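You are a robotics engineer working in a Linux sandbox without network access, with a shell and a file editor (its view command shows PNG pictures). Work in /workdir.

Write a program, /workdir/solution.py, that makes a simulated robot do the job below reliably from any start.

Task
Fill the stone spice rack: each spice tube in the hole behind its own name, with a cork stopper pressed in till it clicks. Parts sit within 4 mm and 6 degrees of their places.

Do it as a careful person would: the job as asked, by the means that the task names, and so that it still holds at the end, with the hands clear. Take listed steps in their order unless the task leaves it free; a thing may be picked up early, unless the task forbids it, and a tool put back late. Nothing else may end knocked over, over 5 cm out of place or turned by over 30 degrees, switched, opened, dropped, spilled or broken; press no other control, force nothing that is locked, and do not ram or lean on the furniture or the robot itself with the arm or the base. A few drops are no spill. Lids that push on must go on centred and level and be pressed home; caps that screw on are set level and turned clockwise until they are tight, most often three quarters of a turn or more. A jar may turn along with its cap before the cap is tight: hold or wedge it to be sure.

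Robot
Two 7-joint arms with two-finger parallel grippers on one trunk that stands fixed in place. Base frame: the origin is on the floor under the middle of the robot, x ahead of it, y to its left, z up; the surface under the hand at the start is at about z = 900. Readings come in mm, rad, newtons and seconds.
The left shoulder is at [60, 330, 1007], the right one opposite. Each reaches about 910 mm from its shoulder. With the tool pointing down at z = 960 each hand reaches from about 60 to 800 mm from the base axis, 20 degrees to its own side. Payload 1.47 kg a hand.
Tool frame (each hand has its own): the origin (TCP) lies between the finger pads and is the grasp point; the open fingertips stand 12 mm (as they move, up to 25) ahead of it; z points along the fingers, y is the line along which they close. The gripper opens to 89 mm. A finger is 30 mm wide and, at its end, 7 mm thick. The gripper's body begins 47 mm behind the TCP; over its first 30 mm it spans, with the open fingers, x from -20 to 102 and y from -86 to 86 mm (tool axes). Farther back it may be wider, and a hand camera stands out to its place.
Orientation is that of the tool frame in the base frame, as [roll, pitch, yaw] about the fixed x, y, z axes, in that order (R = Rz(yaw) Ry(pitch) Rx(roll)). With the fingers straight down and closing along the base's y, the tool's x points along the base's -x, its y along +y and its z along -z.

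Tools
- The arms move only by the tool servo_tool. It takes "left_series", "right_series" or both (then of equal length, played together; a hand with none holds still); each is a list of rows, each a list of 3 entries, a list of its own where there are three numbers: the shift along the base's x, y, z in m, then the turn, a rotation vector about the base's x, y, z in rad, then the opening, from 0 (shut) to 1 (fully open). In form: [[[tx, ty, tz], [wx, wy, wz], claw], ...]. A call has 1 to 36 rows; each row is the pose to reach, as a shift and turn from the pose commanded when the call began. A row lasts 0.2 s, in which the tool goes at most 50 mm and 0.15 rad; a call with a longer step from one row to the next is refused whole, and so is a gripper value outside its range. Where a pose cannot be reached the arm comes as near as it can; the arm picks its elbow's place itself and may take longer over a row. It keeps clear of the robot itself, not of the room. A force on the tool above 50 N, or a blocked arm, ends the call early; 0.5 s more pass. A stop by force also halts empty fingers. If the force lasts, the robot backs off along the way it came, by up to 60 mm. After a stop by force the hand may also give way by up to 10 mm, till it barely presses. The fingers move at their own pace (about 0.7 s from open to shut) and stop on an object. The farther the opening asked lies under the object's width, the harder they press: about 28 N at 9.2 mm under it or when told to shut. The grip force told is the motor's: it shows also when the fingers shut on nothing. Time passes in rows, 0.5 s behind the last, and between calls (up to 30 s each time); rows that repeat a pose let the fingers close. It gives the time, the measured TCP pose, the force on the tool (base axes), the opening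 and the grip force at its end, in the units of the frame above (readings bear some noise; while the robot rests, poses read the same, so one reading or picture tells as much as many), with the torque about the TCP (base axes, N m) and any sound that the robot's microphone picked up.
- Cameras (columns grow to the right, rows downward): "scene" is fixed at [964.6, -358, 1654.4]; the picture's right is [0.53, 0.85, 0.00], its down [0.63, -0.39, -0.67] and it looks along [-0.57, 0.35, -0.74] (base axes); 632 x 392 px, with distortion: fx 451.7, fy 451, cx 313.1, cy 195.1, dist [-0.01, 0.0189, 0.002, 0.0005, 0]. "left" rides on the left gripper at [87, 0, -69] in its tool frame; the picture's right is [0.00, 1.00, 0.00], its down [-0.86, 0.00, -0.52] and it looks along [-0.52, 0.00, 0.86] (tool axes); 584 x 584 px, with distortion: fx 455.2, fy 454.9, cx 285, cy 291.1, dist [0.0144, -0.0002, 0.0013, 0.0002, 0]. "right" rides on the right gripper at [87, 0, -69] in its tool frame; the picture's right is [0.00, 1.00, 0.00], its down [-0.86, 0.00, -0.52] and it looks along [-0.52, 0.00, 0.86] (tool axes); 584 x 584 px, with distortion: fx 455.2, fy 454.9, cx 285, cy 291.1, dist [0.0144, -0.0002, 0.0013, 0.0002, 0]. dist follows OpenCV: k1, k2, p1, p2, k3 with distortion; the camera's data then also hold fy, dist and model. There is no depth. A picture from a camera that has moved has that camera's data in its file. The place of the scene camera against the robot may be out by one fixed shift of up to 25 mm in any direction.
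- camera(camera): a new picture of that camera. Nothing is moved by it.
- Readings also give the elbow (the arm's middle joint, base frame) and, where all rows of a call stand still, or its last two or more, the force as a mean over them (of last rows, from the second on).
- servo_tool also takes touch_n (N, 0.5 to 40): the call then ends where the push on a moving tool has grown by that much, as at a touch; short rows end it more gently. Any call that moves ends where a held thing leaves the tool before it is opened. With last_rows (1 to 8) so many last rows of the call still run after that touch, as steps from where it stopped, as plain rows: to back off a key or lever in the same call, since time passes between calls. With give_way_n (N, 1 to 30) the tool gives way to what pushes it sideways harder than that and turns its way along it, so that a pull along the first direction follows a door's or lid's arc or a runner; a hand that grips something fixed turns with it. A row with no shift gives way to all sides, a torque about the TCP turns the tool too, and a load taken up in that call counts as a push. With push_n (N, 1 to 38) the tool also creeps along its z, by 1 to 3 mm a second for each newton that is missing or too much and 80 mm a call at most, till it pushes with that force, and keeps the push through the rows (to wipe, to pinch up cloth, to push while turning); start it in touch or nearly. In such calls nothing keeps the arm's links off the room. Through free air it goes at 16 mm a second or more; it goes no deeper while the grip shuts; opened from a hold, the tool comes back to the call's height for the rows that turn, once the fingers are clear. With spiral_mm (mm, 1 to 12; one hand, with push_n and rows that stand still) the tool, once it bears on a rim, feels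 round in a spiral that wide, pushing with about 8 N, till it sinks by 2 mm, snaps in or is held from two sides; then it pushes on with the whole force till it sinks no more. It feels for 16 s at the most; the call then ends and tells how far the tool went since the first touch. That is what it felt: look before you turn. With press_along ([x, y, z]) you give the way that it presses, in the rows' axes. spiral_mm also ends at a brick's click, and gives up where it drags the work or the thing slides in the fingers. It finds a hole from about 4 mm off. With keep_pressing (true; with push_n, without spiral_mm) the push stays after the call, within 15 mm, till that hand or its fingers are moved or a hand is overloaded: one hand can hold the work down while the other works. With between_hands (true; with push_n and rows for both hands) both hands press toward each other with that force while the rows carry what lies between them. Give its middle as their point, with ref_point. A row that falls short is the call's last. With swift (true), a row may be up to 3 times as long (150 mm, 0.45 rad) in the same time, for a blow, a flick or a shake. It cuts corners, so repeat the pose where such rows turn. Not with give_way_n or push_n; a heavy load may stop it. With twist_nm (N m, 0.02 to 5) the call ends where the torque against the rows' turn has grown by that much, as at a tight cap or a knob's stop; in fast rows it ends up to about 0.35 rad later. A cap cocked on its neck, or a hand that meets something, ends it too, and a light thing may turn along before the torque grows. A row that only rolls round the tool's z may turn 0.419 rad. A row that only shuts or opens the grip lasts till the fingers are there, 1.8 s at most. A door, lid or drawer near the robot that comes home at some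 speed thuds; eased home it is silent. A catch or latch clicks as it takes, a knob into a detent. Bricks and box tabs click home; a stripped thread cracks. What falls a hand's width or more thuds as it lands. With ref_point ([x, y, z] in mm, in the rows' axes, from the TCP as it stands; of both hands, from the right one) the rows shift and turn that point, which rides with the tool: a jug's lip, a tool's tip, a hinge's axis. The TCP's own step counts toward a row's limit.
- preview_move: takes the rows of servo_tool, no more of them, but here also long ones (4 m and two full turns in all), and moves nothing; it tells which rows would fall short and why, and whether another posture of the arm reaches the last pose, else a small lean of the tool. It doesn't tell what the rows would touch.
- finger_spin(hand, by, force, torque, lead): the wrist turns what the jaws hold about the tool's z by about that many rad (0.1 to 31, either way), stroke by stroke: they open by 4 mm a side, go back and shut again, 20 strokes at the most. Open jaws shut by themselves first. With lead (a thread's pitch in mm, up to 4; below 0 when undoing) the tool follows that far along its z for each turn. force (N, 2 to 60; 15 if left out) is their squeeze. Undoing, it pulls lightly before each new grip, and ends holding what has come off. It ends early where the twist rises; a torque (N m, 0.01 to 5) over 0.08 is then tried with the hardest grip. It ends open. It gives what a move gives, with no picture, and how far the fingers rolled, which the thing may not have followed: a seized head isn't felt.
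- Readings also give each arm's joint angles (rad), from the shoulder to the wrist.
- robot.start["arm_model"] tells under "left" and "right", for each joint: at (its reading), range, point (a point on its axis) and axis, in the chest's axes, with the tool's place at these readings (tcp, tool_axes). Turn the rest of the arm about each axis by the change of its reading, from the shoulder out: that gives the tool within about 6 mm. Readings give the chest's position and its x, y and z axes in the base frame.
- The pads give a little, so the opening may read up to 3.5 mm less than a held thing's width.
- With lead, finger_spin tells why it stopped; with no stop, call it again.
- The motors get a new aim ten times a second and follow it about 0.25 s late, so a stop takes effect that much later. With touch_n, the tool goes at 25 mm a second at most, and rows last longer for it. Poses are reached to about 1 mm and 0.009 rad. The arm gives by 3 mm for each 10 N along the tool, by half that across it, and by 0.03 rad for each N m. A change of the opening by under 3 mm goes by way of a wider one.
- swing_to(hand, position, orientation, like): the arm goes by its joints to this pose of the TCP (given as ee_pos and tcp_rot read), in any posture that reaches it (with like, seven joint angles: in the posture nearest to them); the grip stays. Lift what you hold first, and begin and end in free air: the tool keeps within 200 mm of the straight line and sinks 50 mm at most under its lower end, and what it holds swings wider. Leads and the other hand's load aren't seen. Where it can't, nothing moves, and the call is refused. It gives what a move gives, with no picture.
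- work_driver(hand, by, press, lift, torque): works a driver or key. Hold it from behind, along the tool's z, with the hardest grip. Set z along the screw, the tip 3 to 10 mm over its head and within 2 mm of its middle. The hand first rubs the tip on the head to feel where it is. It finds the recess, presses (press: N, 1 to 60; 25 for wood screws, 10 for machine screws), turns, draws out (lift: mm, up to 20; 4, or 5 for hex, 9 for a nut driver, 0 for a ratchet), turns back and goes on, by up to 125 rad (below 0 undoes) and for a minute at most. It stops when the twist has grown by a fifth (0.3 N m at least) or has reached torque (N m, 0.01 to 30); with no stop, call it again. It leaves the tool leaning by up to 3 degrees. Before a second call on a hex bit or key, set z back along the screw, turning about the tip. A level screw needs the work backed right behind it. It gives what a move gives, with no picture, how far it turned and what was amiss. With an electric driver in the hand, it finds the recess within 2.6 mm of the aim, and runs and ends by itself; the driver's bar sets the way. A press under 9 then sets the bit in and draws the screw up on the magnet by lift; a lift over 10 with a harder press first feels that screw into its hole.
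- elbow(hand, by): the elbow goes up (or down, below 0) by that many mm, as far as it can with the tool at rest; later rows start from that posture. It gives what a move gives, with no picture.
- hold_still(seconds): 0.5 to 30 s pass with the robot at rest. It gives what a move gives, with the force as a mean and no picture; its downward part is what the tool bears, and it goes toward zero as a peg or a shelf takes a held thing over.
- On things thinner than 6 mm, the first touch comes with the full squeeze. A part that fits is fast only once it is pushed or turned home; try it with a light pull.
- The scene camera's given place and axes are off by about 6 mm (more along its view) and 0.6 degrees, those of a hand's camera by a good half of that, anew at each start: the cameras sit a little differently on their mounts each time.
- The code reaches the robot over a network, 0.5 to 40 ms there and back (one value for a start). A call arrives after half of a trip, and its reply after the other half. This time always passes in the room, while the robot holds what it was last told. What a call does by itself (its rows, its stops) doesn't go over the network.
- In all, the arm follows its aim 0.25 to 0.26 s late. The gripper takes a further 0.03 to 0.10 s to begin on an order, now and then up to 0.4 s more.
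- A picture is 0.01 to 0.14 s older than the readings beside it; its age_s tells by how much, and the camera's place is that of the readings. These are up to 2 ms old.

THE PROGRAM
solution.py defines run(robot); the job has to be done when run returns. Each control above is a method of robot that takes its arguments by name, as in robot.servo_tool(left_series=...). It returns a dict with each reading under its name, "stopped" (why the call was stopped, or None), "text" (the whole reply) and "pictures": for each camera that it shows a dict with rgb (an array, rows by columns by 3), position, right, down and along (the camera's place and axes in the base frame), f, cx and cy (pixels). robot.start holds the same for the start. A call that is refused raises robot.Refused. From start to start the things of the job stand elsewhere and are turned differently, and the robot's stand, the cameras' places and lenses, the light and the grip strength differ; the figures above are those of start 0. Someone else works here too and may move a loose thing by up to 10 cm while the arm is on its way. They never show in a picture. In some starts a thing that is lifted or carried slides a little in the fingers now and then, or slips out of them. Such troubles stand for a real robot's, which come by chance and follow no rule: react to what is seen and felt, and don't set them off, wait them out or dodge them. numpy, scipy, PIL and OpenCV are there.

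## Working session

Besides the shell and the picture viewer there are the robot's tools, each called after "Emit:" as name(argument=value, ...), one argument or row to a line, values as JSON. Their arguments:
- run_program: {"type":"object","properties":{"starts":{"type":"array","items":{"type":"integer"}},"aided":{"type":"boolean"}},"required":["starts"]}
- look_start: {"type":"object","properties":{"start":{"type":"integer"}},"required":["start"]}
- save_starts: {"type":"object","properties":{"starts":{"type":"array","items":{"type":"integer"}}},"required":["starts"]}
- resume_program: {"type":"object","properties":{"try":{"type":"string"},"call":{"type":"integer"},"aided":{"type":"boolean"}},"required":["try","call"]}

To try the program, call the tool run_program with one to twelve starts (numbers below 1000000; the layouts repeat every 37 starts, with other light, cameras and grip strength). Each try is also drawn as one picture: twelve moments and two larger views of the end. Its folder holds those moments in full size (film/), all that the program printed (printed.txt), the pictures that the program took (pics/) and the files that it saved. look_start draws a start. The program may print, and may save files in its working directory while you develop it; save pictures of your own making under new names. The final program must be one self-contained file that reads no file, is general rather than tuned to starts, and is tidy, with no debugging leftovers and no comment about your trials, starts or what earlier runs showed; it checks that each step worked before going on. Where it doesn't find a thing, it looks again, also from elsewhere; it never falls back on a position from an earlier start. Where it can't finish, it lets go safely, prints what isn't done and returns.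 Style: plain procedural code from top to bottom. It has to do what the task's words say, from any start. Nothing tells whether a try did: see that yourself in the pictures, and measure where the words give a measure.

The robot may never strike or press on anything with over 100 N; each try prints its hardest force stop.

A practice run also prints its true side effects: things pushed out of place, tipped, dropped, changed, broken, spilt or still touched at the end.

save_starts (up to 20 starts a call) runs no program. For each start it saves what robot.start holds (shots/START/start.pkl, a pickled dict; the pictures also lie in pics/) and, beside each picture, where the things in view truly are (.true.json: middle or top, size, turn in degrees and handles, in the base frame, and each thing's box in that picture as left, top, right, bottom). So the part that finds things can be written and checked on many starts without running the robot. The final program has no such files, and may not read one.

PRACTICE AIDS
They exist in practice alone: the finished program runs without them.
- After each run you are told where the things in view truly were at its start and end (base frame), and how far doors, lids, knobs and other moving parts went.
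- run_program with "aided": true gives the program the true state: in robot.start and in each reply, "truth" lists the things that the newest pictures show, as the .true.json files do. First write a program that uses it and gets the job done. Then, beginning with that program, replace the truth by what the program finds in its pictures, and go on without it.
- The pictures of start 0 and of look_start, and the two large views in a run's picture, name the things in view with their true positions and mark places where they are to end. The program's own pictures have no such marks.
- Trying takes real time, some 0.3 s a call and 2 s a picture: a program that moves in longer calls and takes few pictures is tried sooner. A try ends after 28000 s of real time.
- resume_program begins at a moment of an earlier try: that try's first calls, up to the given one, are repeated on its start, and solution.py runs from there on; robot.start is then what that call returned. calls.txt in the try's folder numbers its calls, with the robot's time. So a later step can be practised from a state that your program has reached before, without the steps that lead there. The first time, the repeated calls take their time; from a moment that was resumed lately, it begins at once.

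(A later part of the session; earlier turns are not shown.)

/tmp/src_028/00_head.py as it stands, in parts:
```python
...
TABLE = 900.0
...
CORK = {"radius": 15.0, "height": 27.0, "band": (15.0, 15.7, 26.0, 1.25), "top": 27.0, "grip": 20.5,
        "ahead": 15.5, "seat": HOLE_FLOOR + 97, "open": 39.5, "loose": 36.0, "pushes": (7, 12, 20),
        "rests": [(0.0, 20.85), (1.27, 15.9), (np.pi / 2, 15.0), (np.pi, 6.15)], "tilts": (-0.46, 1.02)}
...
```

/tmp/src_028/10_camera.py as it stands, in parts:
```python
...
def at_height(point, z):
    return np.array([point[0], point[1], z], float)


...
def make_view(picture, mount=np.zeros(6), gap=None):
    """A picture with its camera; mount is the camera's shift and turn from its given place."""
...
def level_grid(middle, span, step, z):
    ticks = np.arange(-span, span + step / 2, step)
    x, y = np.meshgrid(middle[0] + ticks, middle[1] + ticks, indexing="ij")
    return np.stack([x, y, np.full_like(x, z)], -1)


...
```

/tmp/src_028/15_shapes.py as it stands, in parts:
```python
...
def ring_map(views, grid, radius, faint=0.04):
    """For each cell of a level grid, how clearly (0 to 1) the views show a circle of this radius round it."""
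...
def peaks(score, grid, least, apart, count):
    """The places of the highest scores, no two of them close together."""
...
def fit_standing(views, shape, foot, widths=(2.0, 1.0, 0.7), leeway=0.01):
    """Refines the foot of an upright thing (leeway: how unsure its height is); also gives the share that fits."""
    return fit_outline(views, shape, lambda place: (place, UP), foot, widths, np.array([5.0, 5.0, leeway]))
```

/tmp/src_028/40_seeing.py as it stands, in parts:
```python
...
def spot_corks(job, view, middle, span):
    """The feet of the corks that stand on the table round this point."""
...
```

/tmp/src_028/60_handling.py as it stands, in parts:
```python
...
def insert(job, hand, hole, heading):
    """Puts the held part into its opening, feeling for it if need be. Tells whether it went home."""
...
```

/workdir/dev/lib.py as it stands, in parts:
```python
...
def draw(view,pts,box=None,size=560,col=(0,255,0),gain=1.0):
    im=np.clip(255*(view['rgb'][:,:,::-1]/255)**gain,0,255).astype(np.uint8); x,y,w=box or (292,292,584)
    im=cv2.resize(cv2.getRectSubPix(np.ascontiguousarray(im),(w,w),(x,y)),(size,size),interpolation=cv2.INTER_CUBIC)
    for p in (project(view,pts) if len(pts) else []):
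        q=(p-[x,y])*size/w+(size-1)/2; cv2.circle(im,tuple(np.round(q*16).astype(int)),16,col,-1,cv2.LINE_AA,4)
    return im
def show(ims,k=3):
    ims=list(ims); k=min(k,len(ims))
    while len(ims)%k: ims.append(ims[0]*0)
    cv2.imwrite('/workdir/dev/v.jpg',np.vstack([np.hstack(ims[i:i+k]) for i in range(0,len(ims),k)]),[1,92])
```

```bash
cd /workdir && cat > /tmp/t14.py <<'E'
import sys; sys.path.insert(0,'/workdir/dev')
from lib import *
def log(*a): print(*a)
import lib; lib.log=log
def pv(run,n,gap=39.5,mount=np.zeros(6)+1e-6):
    f=glob.glob(f'/workdir/runs/{run}/pics/{n:03d}_*.json')[0]; j=json.load(open(f)); j['rgb']=cv2.imread(f[:-4]+'png')[:,:,::-1]
    return make_view(j,mount,gap)
if __name__=='__main__':
  job={'things':[],'held':{'left':None,'right':None},'rack':np.array([619,-35,np.radians(-15)]),'pots':[],'plants':[]}
  v=pv('028_start1010',526); print(spot_corks(job,v,np.array([485,-375,900.]),130))
  grid = level_grid(np.array([485,-375,900.]), 130, 1.25, TABLE + CORK["band"][2]); S=ring_map([v], grid, 15)
  for top in peaks(S, grid, 0.2, 26, 6): print(top,S[np.linalg.norm(grid-top,axis=-1)<.1],fit_standing([v], CORK["band"], at_height(top, TABLE)))
  show([draw(pv('028_start1010',n),[],size=500) for n in (526,529,555,585)],4)
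E
python /tmp/t14.py
```

```text
looks_like_cork [ 552.69 -346.88  900.  ] 0.86 0.99999994 0.16666666
looks_like_cork [ 486.29 -371.17  900.  ] 0.9 0.99999994 0.5416666
[]
[ 552.5 -347.5  926. ] [0.81] (array([ 552.69, -346.88,  900.  ]), np.float64(0.7380952380952381))
[ 486.25 -371.25  926.  ] [0.78] (array([ 486.29, -371.17,  900.  ]), np.float64(0.8928571428571429))
[ 393.75 -326.25  926.  ] [0.21] (array([ 395.42, -326.59,  900.  ]), 0.0)
[ 385. -485.  926.] [0.21] (array([ 385., -485.,  900.]), 0.0)
```

View /workdir/dev/v.jpg

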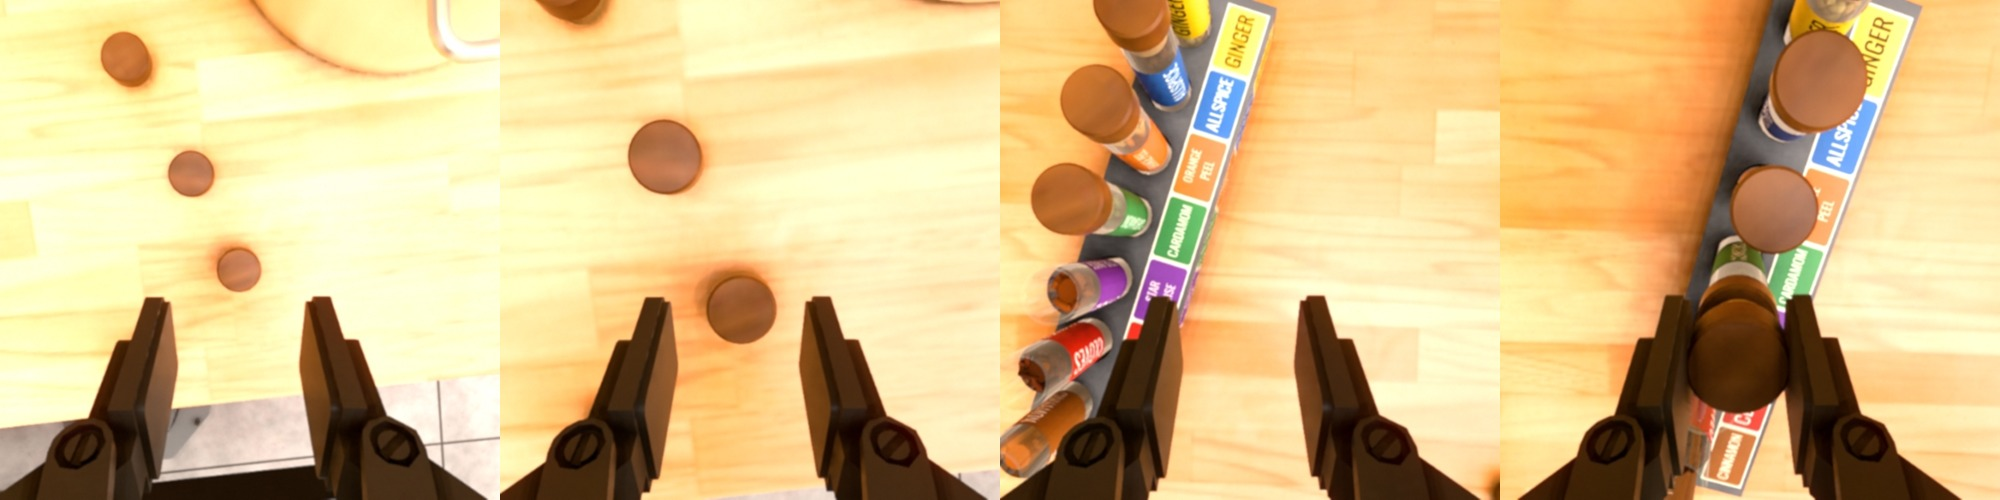

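```bash
cd /workdir && wc -l src/* && cat src/40_seeing.py
```

```text
   90 src/00_head.py
  134 src/10_camera.py
  108 src/15_shapes.py
  149 src/20_rack.py
  238 src/30_motion.py
  423 src/40_seeing.py
  144 src/45_fallen.py
  280 src/50_planning.py
  251 src/60_handling.py
  100 src/70_job.py
 1917 total
# ---------------------------------------------------------------- finding the things


def standing(job, part=None):
    """The tubes and corks whose place is known, other than those in a hand."""
    held = [id(grip["thing"]) for grip in job["held"].values() if grip]
    return [thing for thing in job["things"] if id(thing) not in held and part in (None, thing["part"])]


def loose(job, part):
    return [thing for thing in standing(job, part) if thing["hole"] is None]


def in_hole(job, part, hole):
    return next((thing for thing in standing(job, part) if thing["hole"] == hole), None)


def forget(job, thing):
    job["things"] = [other for other in job["things"] if other is not thing]


def lose(job, thing, reason):
    """Raises a setback after which this part is searched for, beginning at its last place."""
    forget(job, thing)
    job["lost"] = thing
    raise Setback(reason)


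def missing(job):
    """The tubes, and one of the corks, whose place is not known."""
    known = [thing.get("name") for thing in job["things"]]
    tubes = [{"part": TUBE, "name": name} for name in job["names"] if name not in known]
    return tubes + [{"part": CORK}] * (known.count(None) < 7)


def lying_places(job):
    """Points along the fallen parts that had to be left lying for now."""
    return [place for places in job["lying"].values() for place in places]


def set_rack(job, pose):
    job["rack"] = pose
    for thing in standing(job):
        if thing["hole"] is not None:
            thing["foot"] = hole_place(pose, thing["hole"], thing["part"]["seat"])


def look(job, hand):
    picture = job["robot"].camera(camera=hand)["pictures"][hand]
    log_picture(job, hand, picture)
    return make_view(picture, job["mount"][hand], finger_gap(job, hand))


def look_at(job, hand, point, height, heading=None, tilt=LOOK_TILT):
    """A picture with this point in its middle, as far as the arm reaches; height is that of the TCP."""
    axes = tool_axes(bearing(hand, point) if heading is None else heading, held_tilt(job, hand, tilt))
    camera, sight = axes @ CAMERA_AT, axes @ CAMERA_AXES[:, 2]
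    travel(job, hand, point - camera + sight * (height + camera[2] - point[2]) / sight[2], axes)
    stay(job, hand)
    return look(job, hand)


def without(view, job, things, rack=False):
    """The view with these things, what the hands hold and, if asked, the rack marked as hidden."""
    view = {**view, "free": view["free"].copy()}
    rods = [(thing["part"], thing["foot"], UP) for thing in things]
    rods += [(held["part"], *held_pose(job, hand)) for hand, held in job["held"].items() if held]
    for part, foot, axis in rods:
        ring = (part["radius"] + 1) * flat_ring(12)
        blank_out(view, np.vstack([foot + ring, foot + ring + part["height"] * axis]))
    if rack:
        corners = RACK_HALF * [(1, 1), (1, -1), (-1, 1), (-1, -1)]
        blank_out(view, np.vstack([on_body(job["rack"], corners, z) for z in (TABLE, RACK_TOP)]))
    return view


def racked(job):
    return [thing for thing in standing(job) if thing["hole"] is not None]


def empty_holes(job):
    return [hole for hole in range(7) if not in_hole(job, TUBE, hole)]


def labels_agree(view, pose, names):
    """Whether the labels in view fit their names better than those of their neighbours."""
    colours = label_colours(view, pose)
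    shown = [k for k in range(7) if colours[k] is not None]
    misfit = [np.mean([min(colour_gap(colours[k], LABELS[names[k + shift]]), 1.0) if 0 <= k + shift < 7 else 0.5
                       for k in shown] or [0]) for shift in (0, -2, -1, 1, 2)]
    return np.argmin(misfit) == 0


def check_rack(job, view, trust=0.0):
    """Refines the rack's pose if the view shows the rack where it was; gives the edge marks, or None."""
    view = without(view, job, standing(job, TUBE))
    pose, marks, share = fit_rack(view, job["rack"], empty_holes(job), trust)
    log("check_rack", pose - job["rack"], round(share, 2), 0 if marks is None else len(marks[0]))
    if share < 0.65 or not labels_agree(view, pose, job["names"]):
        return None
    set_rack(job, pose)
    return marks


def shows_rack(job, view):
    """Whether enough of the rack's edges lie in the view to tell if it has moved."""
    points = on_body(job["rack"], rack_outline(empty_holes(job))[0], RACK_TOP)
    return (sample(without(view, job, standing(job, TUBE)), "free", points) > 0.99).sum() > 40


def settle_rack(job, view, rough):
    """Fixes the rack's pose near a rough one, which may be out by whole holes; reads its labels the first time."""
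    best = (0, None, None)
    for slip in (0, 1, -1, 2, -2):
        pose = rough + PITCH * slip * flat(rough[2])
        tubes = [{**thing, "foot": hole_place(pose, thing["hole"], thing["part"]["seat"])} for thing in racked(job)]
        clear = without(view, job, tubes)
        pose, marks, share = fit_rack(clear, pose, empty_holes(job))
        names = job["names"] or (overhang(clear, pose) < 0.15 and read_labels([clear], pose))
        log("find_rack", slip, pose, round(share, 2), bool(names), marks and len(marks[0]), overhang(clear, pose))
        if share > 0.65 and len(marks[0]) > best[0] and names and labels_agree(clear, pose, names):
            best = (len(marks[0]), pose, names)
    if best[2]:
        job["names"] = best[2]
        set_rack(job, best[1])
        log_truth(job, "rack", best[1])
    return bool(best[2])


def find_rack(job, hand):
    """Looks for the rack from high up, from several places if need be."""
    middle = job["rack"][:2] if job["names"] else np.array([600, 0])
    for shift in ((0, 0), (0, 130), (0, -130), (130, 0), (-100, 0), (0, 260), (0, -260)):
        aim = at_height(middle + shift, RACK_TOP)
        for _ in range(2):
            hand = hand if job["held"][hand] and abs(aim[1]) < 250 else hand_for(aim, hand)
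            view = look_at(job, hand, aim, SURVEY_HEIGHT)
            rough = search_rack(without(view, job, []), aim, 200, job["names"])
            if settle_rack(job, view, rough):
                return
            aim = at_height(rough, RACK_TOP) - 60 * flat(bearing(hand, rough))
    raise Setback("the rack is not to be seen")


def calibrate(job, hand):
    """Pictures the rack in several attitudes, to learn how the camera sits on its mount and to reread the labels."""
    stations = [(0, 130, 0.0, 31), (0, 0, 0.8, 35), (90, 0, 0.3, 43), (-90, 0, -0.2, 22), (0, 0, -0.8, 35),
                (30, 40, -0.4, 45)]
    sightings = []
    for along, higher, turn, tilt in stations * 4:
        before = job["rack"]
        point = on_body(before, (along, 0), RACK_TOP)
        view = look_at(job, hand, point, FREE_HEIGHT + higher, bearing(hand, point) + turn, np.radians(tilt))
        marks = check_rack(job, view)
        if marks is not None:
            sightings.append((view, marks))
        else:
            find_rack(job, hand)
        if np.linalg.norm((job["rack"] - before) * [1, 1, 150]) > 14:
            sightings = []
        if len(sightings) >= len(stations):
            mount, pose, misfit = solve_mount(sightings, job["rack"])
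            log("mount", hand, mount[:3], np.degrees(mount[3:]), round(misfit, 2))
            if misfit < 0.7:
                job["mount"][hand] = mount
                job["names"] = read_labels([remount(view, mount) for view, _ in sightings], pose) or job["names"]
                log("names", job["names"])
                set_rack(job, pose)
                log_truth(job, "rack", pose)
                return
            sightings.pop(0)
    raise Setback(f"the {hand} camera could not be checked against the rack")


def wood_colour(view):
    rgb = view["rgb"][::4, ::4][view["free"][::4, ::4] > 0.99]
    warm = (np.abs(tint(rgb)) > 0.2) & (np.abs(np.angle(tint(rgb)) - 0.4) < 0.4)
    return np.median(rgb[warm] if warm.sum() > 200 else rgb, 0)


def name_costs(view, foot, others, names):
    """For each name, how badly it fits the label and the spice of the tube that stands here among the others."""
    points = skin(TUBE, view["at"], foot, UP)
    rays, spokes = unit(view["at"] - points), (points - foot) * [1, 1, 0]
    shown = sample(view, "free", points) > 0.99
    for other in others:
        for z in other[2] + np.linspace(0, TUBE["height"], 12):
            crossing = points + rays * ((z - points[:, 2]) / rays[:, 2])[:, None]
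            shown &= (z < points[:, 2]) | (np.linalg.norm((crossing - other)[:, :2], axis=1) > TUBE["radius"] + 2)
    label = shown & ((rays * spokes).sum(1) > 1.4) & (np.abs(points[:, 2] - foot[2] - 63) < 17) \
        & (np.linalg.norm(spokes, axis=1) > 13)
    spice = shown & (np.linalg.norm(spokes, axis=1) < 10)
    costs = np.zeros(len(names))
    for k, (patch, percentile, spread) in enumerate([(label, 50, (0.11, 0.06, 0.25)), (spice, 70, (0.16, 0.1, 0.2))]):
        if patch.sum() > 20 + 40 * k:
            seen = np.percentile(sample(view, "rgb", points[patch]), percentile, axis=0)
            wanted = np.array([LOOKS[name][k] for name in names], float)
            hue = tint(seen) - tint(wanted)
            shade = np.log((seen.max() + 1) / wood_colour(view).max() * max(WOOD) / wanted.max(1))
            costs += 4 * np.log1p(((np.c_[hue.real, hue.imag, shade] / spread) ** 2).sum(1) / 4)
    return costs


def name_tubes(job, views, feet, names):
    """A name for each of these tubes, and how much worse the next best choice of names would fit."""
    costs = np.zeros((len(feet), len(names)))
    for row, foot in zip(costs, feet):
        for view in views:
            if fit_standing([view], TUBE["band"], foot, (1.5,))[1] > 0.35:
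                row += name_costs(view, foot, [other for other in feet if other is not foot], names)
        for tube in loose(job, TUBE):
            row[names.index(tube["name"])] -= 10 * (np.linalg.norm(tube["foot"] - foot) < 3)
    rows, best = linear_sum_assignment(costs)
    rivals = [costs + 1e3 * np.outer(rows == row, np.arange(len(names)) == best[row]) for row in rows]
    margin = min(rival[linear_sum_assignment(rival)].sum() for rival in rivals) - costs[rows, best].sum()
    return [names[k] for k in best], margin


def floor_under(views, foot):
    """The height at which the tube here stands: in the pale carrier, or on the table."""
    ring, pale, in_view = at_height(foot, CARRIER_TOP) + 19 * flat_ring(36), 0, 0
    for view in views:
        rgb, free, wood = sample(view, "rgb", ring), sample(view, "free", ring), wood_colour(view)
        pale += free @ ((np.abs(tint(rgb)) < 0.5 * np.abs(tint(wood))) & (rgb.min(1) > 1.1 * wood[2]))
        in_view += free.sum()
    return HOLE_FLOOR if pale > 0.22 * in_view else TABLE


def spot_tubes(views, middle, span):
    """The feet of upright tubes that at least two of the views agree on, the clearest first."""
    found = []
    grid = level_grid(middle, span, 1.25, HOLE_FLOOR + TUBE["band"][2] - 4)
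    for top in peaks(ring_map(views, grid, TUBE["band"][0]), grid, 0.25, 24, 24):
        foot, _ = fit_standing(views, TUBE["band"], at_height(top, HOLE_FLOOR - 4), (4.0, 2.5), leeway=4.0)
        foot, share = fit_standing(views, TUBE["band"], at_height(foot, floor_under(views, foot)), (3.0, 2.0, 1.5))
        shares = sorted(fit_standing([view], TUBE["band"], foot, (1.5,))[1] for view in views)
        log("spot_tube", foot, round(share, 2), np.round(shares, 2)) if shares[-2] > 0.3 else 0
        if share > 0.5 and shares[-2] > 0.4 and all(np.linalg.norm(foot - other) > 22 for _, other in found):
            found.append((share, foot.round(1)))
    return [foot for _, foot in sorted(found, key=lambda pair: -pair[0])]


def find_tubes(job):
    """Finds the upright tubes that are not in the rack yet, and looks until it can tell them apart."""
    names = [name for name in job["names"] if all(thing.get("name") != name for thing in racked(job))]
    expected = [tube["foot"] for tube in loose(job, TUBE)]
    if len(expected) < len(names) and job["lost"] and job["lost"]["part"] is TUBE:
        expected.append(job["lost"]["foot"])
    views, feet, found, margin = [], [], [], 0
    for shift in ((0, 30), (-60, -70), (70, -40), (-80, 40), (40, -150), (130, 40), (-120, -120), (0, -280)):
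        unseen = [place for place in expected if all(np.linalg.norm((place - foot)[:2]) > 22 for foot in feet)]
        middle = np.mean(unseen or feet or [(550, 250, 0)], 0)
        aim = at_height(middle[:2] + shift, TABLE)
        view = look_at(job, hand_for(aim, "left"), aim, SURVEY_HEIGHT - 50)
        views.append(without(view, job, racked(job), rack=True))
        fresh = spot_tubes(views[-3:], middle, 280) if len(views) > 1 else []
        fresh = [foot for foot in fresh if off_rack(job["rack"], foot) > TUBE["radius"] - 2]
        feet = (fresh + [foot for foot in feet if all(np.linalg.norm(foot - new) > 22 for new in fresh)])[:len(names)]
        if feet:
            found, margin = name_tubes(job, views, feet, names)
        log("find_tubes", len(feet), len(names), margin)
        if len(feet) == len(names) and margin > 12:
            break
    if feet and margin < 3:
        raise Setback("the tubes can't be told apart")
    job["things"] = racked(job) + loose(job, CORK)
    for name, foot in zip(found, feet):
        job["things"].append({"part": TUBE, "name": name, "foot": foot, "hole": None})
        log_truth(job, name + " tube", foot)
    job["sockets"] += [foot for foot in feet
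                       if foot[2] > TABLE + 4 and all(np.linalg.norm(foot - known) > 8 for known in job["sockets"])]


def woody(view, points):
    """The share of these points, of those in view, that show the warm colours of wood and cork."""
    colour, free = tint(sample(view, "rgb", points)), sample(view, "free", points)
    return (free * (np.abs(colour) > 0.13) * (np.abs(np.angle(colour) - 0.4) < 0.55)).sum() / (free.sum() + 1e-6)


def looks_like_cork(view, foot):
    """Whether the view shows a dark brown top here, with the table round it."""
    top = foot + CORK["height"] * UP + 8 * flat_ring(12)
    shade = np.median(sample(view, "rgb", top)[:, 0]) / wood_colour(view)[0]
    log("looks_like_cork", foot, round(shade, 2), woody(view, top), woody(view, foot + 30 * flat_ring(24)))
    return 0.3 < shade < 0.8 and woody(view, top) > 0.7 and woody(view, foot + 30 * flat_ring(24)) > 0.5


def spot_corks(job, view, middle, span):
    """The feet of the corks that stand on the table round this point."""
    view = without(view, job, standing(job, TUBE) + racked(job), rack=True)
    grid = level_grid(middle, span, 1.25, TABLE + CORK["band"][2])
    fits = [fit_standing([view], CORK["band"], at_height(top, TABLE))
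            for top in peaks(ring_map([view], grid, CORK["radius"]), grid, 0.45, 26, 14)]
    return [foot for foot, share in fits if share > 0.4 and looks_like_cork(view, foot) and in_the_open(job, foot)]


def note_corks(job, view, middle, span):
    """Brings the list of corks up to date with what this view shows."""
    feet = spot_corks(job, view, middle, span)
    clear = without(view, job, standing(job, TUBE) + racked(job), rack=True)
    for cork in loose(job, CORK):
        rim = cork["foot"] + CORK["height"] * UP + CORK["radius"] * flat_ring(12)
        if any(np.linalg.norm(foot - cork["foot"]) < 25 for foot in feet):
            cork["foot"] = feet.pop(int(np.argmin([np.linalg.norm(foot - cork["foot"]) for foot in feet])))
        elif np.abs(rim - middle)[:, :2].max() < span and sample(clear, "free", rim).min() > 0.99:
            forget(job, cork)
    job["things"] += [{"part": CORK, "foot": foot, "hole": None} for foot in feet
                      if all(np.linalg.norm((foot - place)[:2]) > 20 for place in lying_places(job))]


def note_pots(job, views):
    """Notes big round things, so that the hands keep away from them."""
    grid = level_grid((700, -200), 520, 2.5, TABLE)
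    clear = [without(view, job, standing(job), rack=True) for view in views]
    for middle in peaks(ring_map(clear, grid, POT_RADIUS), grid, 0.28 if len(views) > 1 else 0.43, 2 * POT_RADIUS, 3):
        others = np.array([thing["foot"] for thing in standing(job)] + job["pots"] + [at_height(job["rack"], TABLE)])
        if np.linalg.norm(others - middle, axis=1).min() > POT_RADIUS and middle[0] > others[:, 0].min():
            job["pots"].append(middle)
            log("pot", middle)


def note_plants(job, view):
    """Notes tall green things, so that the hands keep away from them."""
    colour = tint(view["rgb"])
    green = np.uint8((np.abs(colour) > 0.25) & (np.abs(np.angle(colour) - 1.6) < 0.5))
    _, _, blobs, middles = cv2.connectedComponentsWithStats(cv2.morphologyEx(green, cv2.MORPH_CLOSE, np.ones((7, 7))))
    for blob, middle in zip(blobs[1:], middles[1:]):
        if blob[cv2.CC_STAT_AREA] > 900:
            job["plants"].append(at_height(onto_plane(view, middle, PLANT_TOP - 80)[0], TABLE))
            log("plant", job["plants"][-1])


def bulky_things(job, margin):
    """The pots and plants as upright cylinders: x, y, radius with this margin, top."""
    return ([(*pot[:2], POT_RADIUS + margin, POT_TOP) for pot in job["pots"]]
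            + [(*plant[:2], PLANT_RADIUS + margin, PLANT_TOP) for plant in job["plants"]])


def in_the_open(job, place):
    """Whether this place lies outside the pots and well away from the plants."""
    return (all(np.linalg.norm(place - pot) > POT_RADIUS for pot in job["pots"])
            and all(np.linalg.norm(place - plant) > PLANT_RADIUS + 50 for plant in job["plants"]))


def find_corks(job):
    """Looks over the table until it has found a cork for each tube that lacks one."""
    wanted = sum(not in_hole(job, CORK, hole) for hole in range(7))
    views = []
    for spot in ((600, -290), (470, -270), (600, -60), (700, -330), (480, -430), (480, -60), (560, 170)):
        views.append(look_at(job, hand_for(spot), at_height(spot, TABLE), SURVEY_HEIGHT))
        note_corks(job, views[-1], at_height(spot, TABLE), 340)
        if len(views) > 1 and len(loose(job, CORK)) >= wanted:
            break
    note_pots(job, views)
    log_truth(job, "cork", [cork["foot"] for cork in loose(job, CORK)])


def held_pose(job, hand):
    """Foot and axis of what the hand holds."""
    place, axes = hand_pose(job, hand)
    return place + axes @ job["held"][hand]["foot"], axes @ job["held"][hand]["axis"]


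def skin(part, eye, foot, axis):
    """Points on the opaque surfaces of a part that show from the eye."""
    radius, low, high, _ = part["band"]
    near = unit(np.cross(np.cross(axis, eye - foot + 1e-3), axis))
    spokes = flat_ring(72) @ np.array([near, np.cross(axis, near), axis])
    facing = spokes[spokes @ (eye - foot) > radius + 2]
    wall = (foot + radius * facing + np.arange(low, high, 1.5)[:, None, None] * axis).reshape(-1, 3)
    top = np.vstack([foot + part["top"] * axis + r * spokes[::int(14 / r)] for r in np.arange(1, radius - 1, 1.0)])
    opening = top + (eye - top) * (max(high - part["top"], 0) / ((eye - top) @ axis))[:, None]
    return np.vstack([wall, top[np.linalg.norm(np.cross(opening - foot, axis), axis=1) < radius]])


def detail(view):
    """The view with a layer that has its fine pattern alone, free of light and shade."""
    pattern = cv2.GaussianBlur(view["log"], (0, 0), 1.0) - cv2.GaussianBlur(view["log"], (0, 0), 3.0)
    return {**view, "detail": np.tanh(pattern / 0.04)}


def note_hold(job, hand, thing, view):
    """Records how a part that has just been gripped lies in the hand, and what it looks like there."""
    part, (place, axes) = thing["part"], hand_pose(job, hand)
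    foot, _ = fit_standing([view], part["band"], thing["foot"], (1.0, 0.5))
    log("note_hold", (foot - thing["foot"]) @ axes, (foot - place) @ axes)
    points = skin(part, view["at"], foot, UP)
    job["held"][hand] = {"thing": thing, "part": part,
                         "foot": (foot - place) @ axes * [1, 0, 1], "axis": unit(UP @ axes * [1, 0, 1]),
                         "gripped": (place, axes, foot, UP), "camera": {key: view[key] for key in ("at", "axes")},
                         "skin": points, "pattern": sample(detail(view), "detail", points)}


def see_held(job, hand, view):
    """Finds how far the part has slid and turned in the fingers, by its pattern and outline as they were at first."""
    held = job["held"][hand]
    part, (place, axes, foot, axis), view = held["part"], held["gripped"], {**detail(view), **held["camera"]}
    middle, ways = foot + axis * part["height"] / 2, np.array([np.cross(axis, axes[:, 1]), axes[:, 1], -axis])
    outline, across = band_outline(view["at"], foot, axis, *part["band"])

    def moved(points, slides):
        turns = Rotation.from_rotvec(slides[:, 3:] * ways[1]).as_matrix().transpose(0, 2, 1)
        return (points - middle) @ turns + (middle + slides[:, :3] @ ways)[:, None]

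    def likeness(slides, every):
        seen = sample(view, "detail", moved(held["skin"][::every], slides)).reshape(len(slides), -1)
        return (unit(seen) @ unit(held["pattern"][::every].ravel())
                + outline_score(view, moved(outline[::2], slides), across[::2])
                - np.abs(slides) @ [0.04, 0.02, 0.003, 40 / part["height"]])

    steps = np.array([1.0, 0.5, 1.5, 0.02])
    slides = np.array(list(itertools.product(range(-3, 4), [0], range(-2, 16), range(-9, 10)))) * steps
    slides = slides[np.argsort(likeness(slides, 5))[-6:]]
    for scale in (0.5, 0.5, 0.25):
        slides = (slides[:, None] + scale * steps * list(itertools.product((0, -1, 1), repeat=4))).reshape(-1, 4)
        slides = slides[np.argsort(likeness(slides, 2))[-3:]]
    best, unmoved = likeness(np.array([slides[-1], np.zeros(4)]), 1)
    slid = best > unmoved + (0.12 if best > 0.95 else 0.3)
    if best > 0.6:
        ends = (moved(np.array([foot, foot + axis]), slides[-1:] * slid)[0] - place) @ axes
        held["foot"], held["axis"] = ends[0] * [1, 0, 1], unit((ends[1] - ends[0]) * [1, 0, 1])
    log("see_held", slides[-1][:3], round(np.degrees(slides[-1][3]), 1), round(best, 2), round(unmoved, 2), "SLID" if slid else "")
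    log_held(job, hand)
```

```bash
cd /workdir && cat src/60_handling.py src/70_job.py
```

```text
# ---------------------------------------------------------------- handling the parts


def refit(view, thing, slack):
    """The foot of a thing that the view shows within this distance of its known place, or None."""
    radius, _, top, _ = thing["part"]["band"]
    grid = level_grid(thing["foot"], slack + radius + 6, 0.8, thing["foot"][2] + top)
    score = ring_map([view], grid, radius) * (np.linalg.norm((grid - thing["foot"])[..., :2], axis=-1) < slack)
    starts = [thing["foot"]] + [place - top * UP for place in peaks(score, grid, 0.2, 3, 2)]
    foot, share = max((fit_standing([view], thing["part"]["band"], start) for start in starts), key=lambda fit: fit[1])
    log("refit", thing.get("name"), foot - thing["foot"], round(share, 2))
    clear = share > (0.45 if thing["part"] is TUBE else 0.55)
    return foot if clear and np.linalg.norm(foot - thing["foot"]) < slack else None


def is_that_tube(job, view, tube):
    """Whether the label and the spice in view may be those of this tube."""
    names = [other["name"] for other in standing(job, TUBE)]
    costs = name_costs(view, tube["foot"], [other["foot"] for other in standing(job, TUBE) if other is not tube], names)
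    log("is_that_tube", costs[names.index(tube["name"])] - costs.min())
    return costs[names.index(tube["name"])] < costs.min() + 9


def close_on(job, hand, thing, place, axes, askew=False):
    """Goes down to this pose and shuts the fingers on the part, which is wider if it is taken askew."""
    part = thing["part"]
    reach(job, hand, way_up(hand, place, axes, hand_pose(job, hand)[0][2])[-2::-1], axes, step=5, touch_n=4)
    set_gap(job, hand, 0)
    if not -4 < finger_gap(job, hand) - 2 * part["radius"] < (9 if askew else 2):
        set_gap(job, hand, max(part["open"], finger_gap(job, hand) + 6))
        lose(job, thing, "the fingers did not close on the part")


def take(job, hand, thing, tilt, heading):
    """Grips a standing part from above and lifts it."""
    part, axes = thing["part"], tool_axes(heading, tilt)
    grip = axes @ foot_in_tool(part, tilt)
    job["gap"][hand], job["trying"] = part["open"], (thing["foot"], heading)
    travel(job, hand, thing["foot"] - grip, axes)
    for above in (55,) if part is TUBE else (150, 55):
        reach(job, hand, way_up(hand, thing["foot"] - grip + above * UP, axes, hand_pose(job, hand)[0][2])[::-1],
              axes, touch_n=4)
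        view = look(job, hand)
        if above > 100:
            note_corks(job, view, thing["foot"], 130)
        foot = refit(view, thing, 6 if part is TUBE else 12)
        if foot is None or (part is TUBE and not is_that_tube(job, view, thing)):
            lose(job, thing, "a part is no longer where it was")
        thing["foot"] = foot
        log_truth(job, thing.get("name", "cork"), foot)
    close_on(job, hand, thing, foot - grip, axes)
    note_hold(job, hand, thing, look(job, hand))
    rise(job, hand)


def foot_to(job, hand, foot, heading):
    """The TCP's place and axes that have the held part upright with its foot here."""
    axes = tool_axes(heading, held_tilt(job, hand))
    return foot - axes @ job["held"][hand]["foot"], axes


def come_down(job, hand, foot, heading):
    place, axes = foot_to(job, hand, foot, heading)
    path = way_up(hand, place, axes, safe_height(job, hand))[::-1]
    travel(job, hand, path[0], axes)
    reach(job, hand, path, axes, touch_n=4)


def hover_over_hole(job, hand, hole):
    """Brings the held part just over its hole, looking at the rack and at the part on the way; gives the heading."""
    part = job["held"][hand]["part"]
    for _ in range(5):
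        goal, tilt = hole_place(job["rack"], hole, part["seat"]), held_tilt(job, hand)
        heading = putting_heading(job, hand, goal, obstacles(job, in_hole(job, TUBE, hole)))
        if heading is None:
            raise Setback("the hand can't get to the hole with this grip")
        job["trying"] = (goal, heading)
        aim = on_body(job["rack"], 0.7 * HOLES[hole] - (0, 15), RACK_TOP) - 25 * flat(heading)
        view = look_at(job, hand, aim, safe_height(job, hand), heading)
        see_held(job, hand, view)
        if check_rack(job, view) is None:
            find_rack(job, hand)
        if np.linalg.norm(hole_place(job["rack"], hole, goal[2]) - goal) > 5 or abs(held_tilt(job, hand) - tilt) > 0.06:
            continue
        come_down(job, hand, hole_place(job["rack"], hole, mouth_height(part) + 18), heading)
        view = look(job, hand)
        see_held(job, hand, view)
        if check_rack(job, view, trust=3.0) is not None or not shows_rack(job, view):
            log_truth(job, "rack", job["rack"])
            return heading
    raise Setback("the rack could not be made out from close by")


def mouth_height(part):
    """The height of the opening that a part goes into."""
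    return RACK_TOP if part is TUBE else HOLE_FLOOR + TUBE["height"]


def foot_height(job, hand):
    return held_pose(job, hand)[0][2]


def lower(job, hand, z, force):
    """Lowers the held part straight down until its foot is at this height or it meets this force; tells if it did."""
    way = z - foot_height(job, hand)
    shifts = np.linspace(0, way, min(int(abs(way) / 2.5), 35) + 2)[1:, None] * UP
    reply = play(job, hand, shifts, 0 * shifts, touch_n=force)
    check_hold(job, hand)
    log("lower", round(foot_height(job, hand), 1))
    return bool(reply["stopped"])


def feel_for_opening(job, hand):
    stay(job, hand, push_n=8, spiral_mm=5, press_along=[0, 0, -1])
    check_hold(job, hand)
    log("spiral", round(foot_height(job, hand), 1))


def insert(job, hand, hole, heading):
    """Puts the held part into its opening, feeling for it if need be. Tells whether it went home."""
    part = job["held"][hand]["part"]
    mouth = mouth_height(part)
    reach(job, hand, *foot_to(job, hand, hole_place(job["rack"], hole, mouth + 6) + DEV_MISS(), heading), settle=2, touch_n=4)
    job["clicked"] = False
    lower(job, hand, part["seat"] - 6, 3)
    if foot_height(job, hand) > mouth - 8 and not job["clicked"]:
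        feel_for_opening(job, hand)
    for force in part["pushes"]:
        high = foot_height(job, hand) - part["seat"]
        if high < mouth - 8 - part["seat"] and (high > 2.5 if part is TUBE else force == 7 or not job["clicked"]):
            lower(job, hand, part["seat"] - min(force, 14), force)
    high = foot_height(job, hand) - part["seat"]
    return -9 < high < 8 if part is TUBE else job["clicked"]


def let_go(job, hand, foot, hole):
    held = job["held"][hand]
    set_gap(job, hand, max(held["part"]["loose"], finger_gap(job, hand) + 5))
    job["held"][hand] = None
    held["thing"].update(foot=foot, hole=hole)
    rise(job, hand)


def is_seated(job, hand, thing):
    """Whether a look from beside the row shows the part upright in its place."""
    aside = 75 * flat(job["rack"][2] + np.pi / 2)
    aside *= np.sign(aside @ (SHOULDERS[hand] - thing["foot"]) + 1e-9)
    for side in (1, -1, 1):
        view = look_at(job, hand, thing["foot"] + side * aside, FREE_HEIGHT, attitude(hand_pose(job, hand)[1])[0])
        moved = check_rack(job, view) is None
        foot, share = fit_standing([view], thing["part"]["band"], thing["foot"])
        log("is_seated", foot - thing["foot"], round(share, 2))
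        if share > 0.6 and np.linalg.norm(foot - thing["foot"]) < 2.4:
            return True
        if moved:
            find_rack(job, hand)
    return False


def seat(job, hand, hole):
    """Seats the held tube in this hole, or presses the held cork into the tube there."""
    thing = job["held"][hand]["thing"]
    for _ in range(3):
        if insert(job, hand, hole, hover_over_hole(job, hand, hole)):
            let_go(job, hand, hole_place(job["rack"], hole, thing["part"]["seat"]), hole)
            if not is_seated(job, hand, thing):
                lose(job, thing, "a part does not sit where it was put")
            return
        job["balked"].append(job["trying"])
        rise(job, hand)
    set_down(job, hand, free_spots(job))
    if thing["part"] is CORK and not is_seated(job, hand, in_hole(job, TUBE, hole)):
        lose(job, in_hole(job, TUBE, hole), "a tube is not in its hole")
    lose(job, thing, "a part would not go in")


def set_down(job, hand, spots):
    """Puts the held part on the table at the first of the spots that the hand can get to.

    A touch that comes too early is taken for the table only if it comes at the same height at another spot.
    """
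    touches = []
    for spot in spots:
        heading = putting_heading(job, hand, spot, obstacles(job))
        if heading is None:
            continue
        job["trying"] = (spot, heading)
        come_down(job, hand, spot + 60 * UP, heading)
        if "skin" in job["held"][hand]:
            see_held(job, hand, look(job, hand))
        clear = move(job, hand, *foot_to(job, hand, spot + 14 * UP, heading), step=5, touch_n=4)
        check_hold(job, hand)
        if not clear or lower(job, hand, TABLE - 25, 3):
            height = foot_height(job, hand)
            if height < TABLE + 8 or any(abs(height - touch) < 3 for touch in touches):
                let_go(job, hand, at_height(held_pose(job, hand)[0], TABLE), None)
                return
            touches.append(height)
        rise(job, hand)
    raise Setback("there is no place to put the part down")


def turn_up(job, thing, foot, axis, plan):
    """Takes a fallen part, turns it toward upright and puts it down. Tells whether it was turned all the way."""
    part, (hand, heading, tilt, turn, along) = thing["part"], plan
    middle, axes = foot + along * axis, tool_axes(heading, tilt)
    grip, lean, up = low_grip(middle[2] - TABLE, tilt), np.arccos(axis[2]) - abs(turn), UP @ tool_axes(0, tilt + turn)
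    thing["foot"], job["gap"][hand], job["trying"] = middle, part["open"] + 10, (middle, heading)
    travel(job, hand, middle - axes @ grip, axes)
    close_on(job, hand, thing, middle - axes @ grip, axes, askew=not turn)
    depths = [(along - end) * np.cos(lean) + radius * np.sin(lean)
              for radius, *ends, _ in pieces(thing) for end in ends]
    fingertips = ((grip - hand_points(2 * part["radius"])) @ up).max() + 1
    job["held"][hand] = {"thing": thing, "part": part, "foot": grip - max(*depths, fingertips) * up, "axis": up}
    spots = free_spots(job)
    if not turn:
        spine = grip + np.outer(np.linspace(-8, part["height"] + 8, 12) - along, axis @ axes)
        job["held"][hand].update(lying=axis @ axes, outline=[spine + (0, side, 0) for side in (-22, 0, 22)])
        spots.sort(key=lambda spot: putting_costs(job, hand, spot, obstacles(job)).min())
    set_down(job, hand, spots)
    return lean < 0.1


def recover(job, thing):
    """Searches for a part that is missing and stands it up if it has fallen; a tube may have dropped into its hole."""
    part, name = thing["part"], thing.get("name")
    if part is TUBE:
        hole = job["names"].index(name)
        thing.update(foot=hole_place(job["rack"], hole, HOLE_FLOOR), hole=hole)
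        if is_seated(job, hand_for(thing["foot"]), thing):
            job["things"].append(thing)
            return
    last_place = job["lost"]["foot"] if job["lost"] else at_height(job["rack"], TABLE)
    thing.update(foot=job["lying"].pop(name, [last_place])[0], hole=None)
    for tries_left in range(5, -1, -1):
        pose = find_fallen(job, thing, thing["foot"])
        if pose is None:
            return
        foot, axis = pose
        if axis[2] > 0.9:
            job["things"].append({**thing, "foot": foot})
            return
        plans = (turning_plans(part, low_grips(job, part, foot + part["grip"] * axis), axis)
                 or shifting_plans(job, part, foot, axis))
        if not plans or not tries_left:
            job["lying"][name] = [foot + along * axis for along in np.arange(7, part["height"], 13)]
            return
        if turn_up(job, thing, foot, axis, cheapest(plans)) and part is TUBE:
            job["things"].append(thing)
            find_tubes(job)
            return
# ---------------------------------------------------------------- the job


def take_stock(job):
    """Empties the hands, finds the rack and the parts, and stands up any that have fallen."""
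    hand = job["working"] or "left"
    find_rack(job, other_hand(hand) if job["held"][hand] else hand)
    for hand in ("right", "left"):
        if not job["mount"][hand].any():
            calibrate(job, hand)
        if job["held"][hand]:
            set_down(job, hand, free_spots(job))
    if empty_holes(job):
        find_tubes(job)
    if not job["lost"]:
        find_corks(job)
    for thing in missing(job):
        recover(job, thing)
    job["lost"] = None


def next_plan(job):
    """The plan for the next part and the hole it is meant for: the tubes come first, then the corks."""
    thing = in_the_way(job)
    if thing:
        return plan_aside(job, thing), None
    for part in (TUBE, CORK):
        holes = [hole for hole in range(7) if fitting(job, part, hole)]
        if holes:
            hole = next_hole(job, part, holes)
            return plan_step(job, fitting(job, part, hole), hole), hole
    raise Setback("a part is missing")


def do_next(job):
    (tilt, heading, thing, hand, spot), hole = next_plan(job)
    take(job, hand, thing, tilt, heading)
    if spot is None:
        seat(job, hand, hole)
    else:
        set_down(job, hand, [spot] + free_spots(job))


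def note_setback(job, trouble):
    """Reports a setback; the way in which the hand last came at something is avoided from now on."""
    print("Setback:", trouble)
    log("SETBACK", trouble)
    job["balked"] += [job["trying"]] if job["trying"] else []
    job["trying"] = None


def withdraw(job, hand):
    """Puts down what the hand still holds, at last on whatever lies under it, and takes the hand clear."""
    for choosy in (True, True, False, False):
        try:
            if job["held"][hand] and choosy:
                set_down(job, hand, free_spots(job))
            elif job["held"][hand]:
                lower(job, hand, TABLE - 25, 3)
                let_go(job, hand, held_pose(job, hand)[0], None)
            park(job, hand)
            return
        except (Setback, job["robot"].Refused) as trouble:
            note_setback(job, trouble)


def left_to_do(job):
    if not job["names"]:
        return ["the rack was not found"]
    return [f"the {name} tube is not " + ("corked" if in_hole(job, TUBE, hole) else "in the rack")
            for hole, name in enumerate(job["names"]) if not in_hole(job, CORK, hole)]


def run(robot):
    job = {"robot": robot, "now": dict(robot.start), "working": None, "clicked": False,
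           "gap": dict.fromkeys(SHOULDERS, FULL_GAP), "held": dict.fromkeys(SHOULDERS),
           "mount": dict.fromkeys(SHOULDERS, np.zeros(6)), "rack": None, "names": None, "things": [], "lost": None,
           "lying": {}, "sockets": [], "pots": [], "plants": [], "extent": np.zeros((0, 2)), "trying": None,
           "balked": []}
    note_plants(job, make_view(robot.start["pictures"]["scene"]))
    for hand in ("right", "left"):
        unfold(job, hand)
    sure, most, setbacks = False, 0, 0
    for _ in range(MOST_STEPS):
        if not left_to_do(job) or setbacks >= MOST_SETBACKS:
            break
        try:
            if not sure:
                take_stock(job)
            sure = True
            do_next(job)
            job["trying"] = None
        except (Setback, robot.Refused) as trouble:
            note_setback(job, trouble)
            sure, setbacks = False, setbacks + 1
        if len(racked(job)) > most:
            most, setbacks = len(racked(job)), 0
    for hand in SHOULDERS:
        withdraw(job, hand)
    print("Not done: " + "; ".join(left_to_do(job)) if left_to_do(job) else "The rack is filled and corked.")
```

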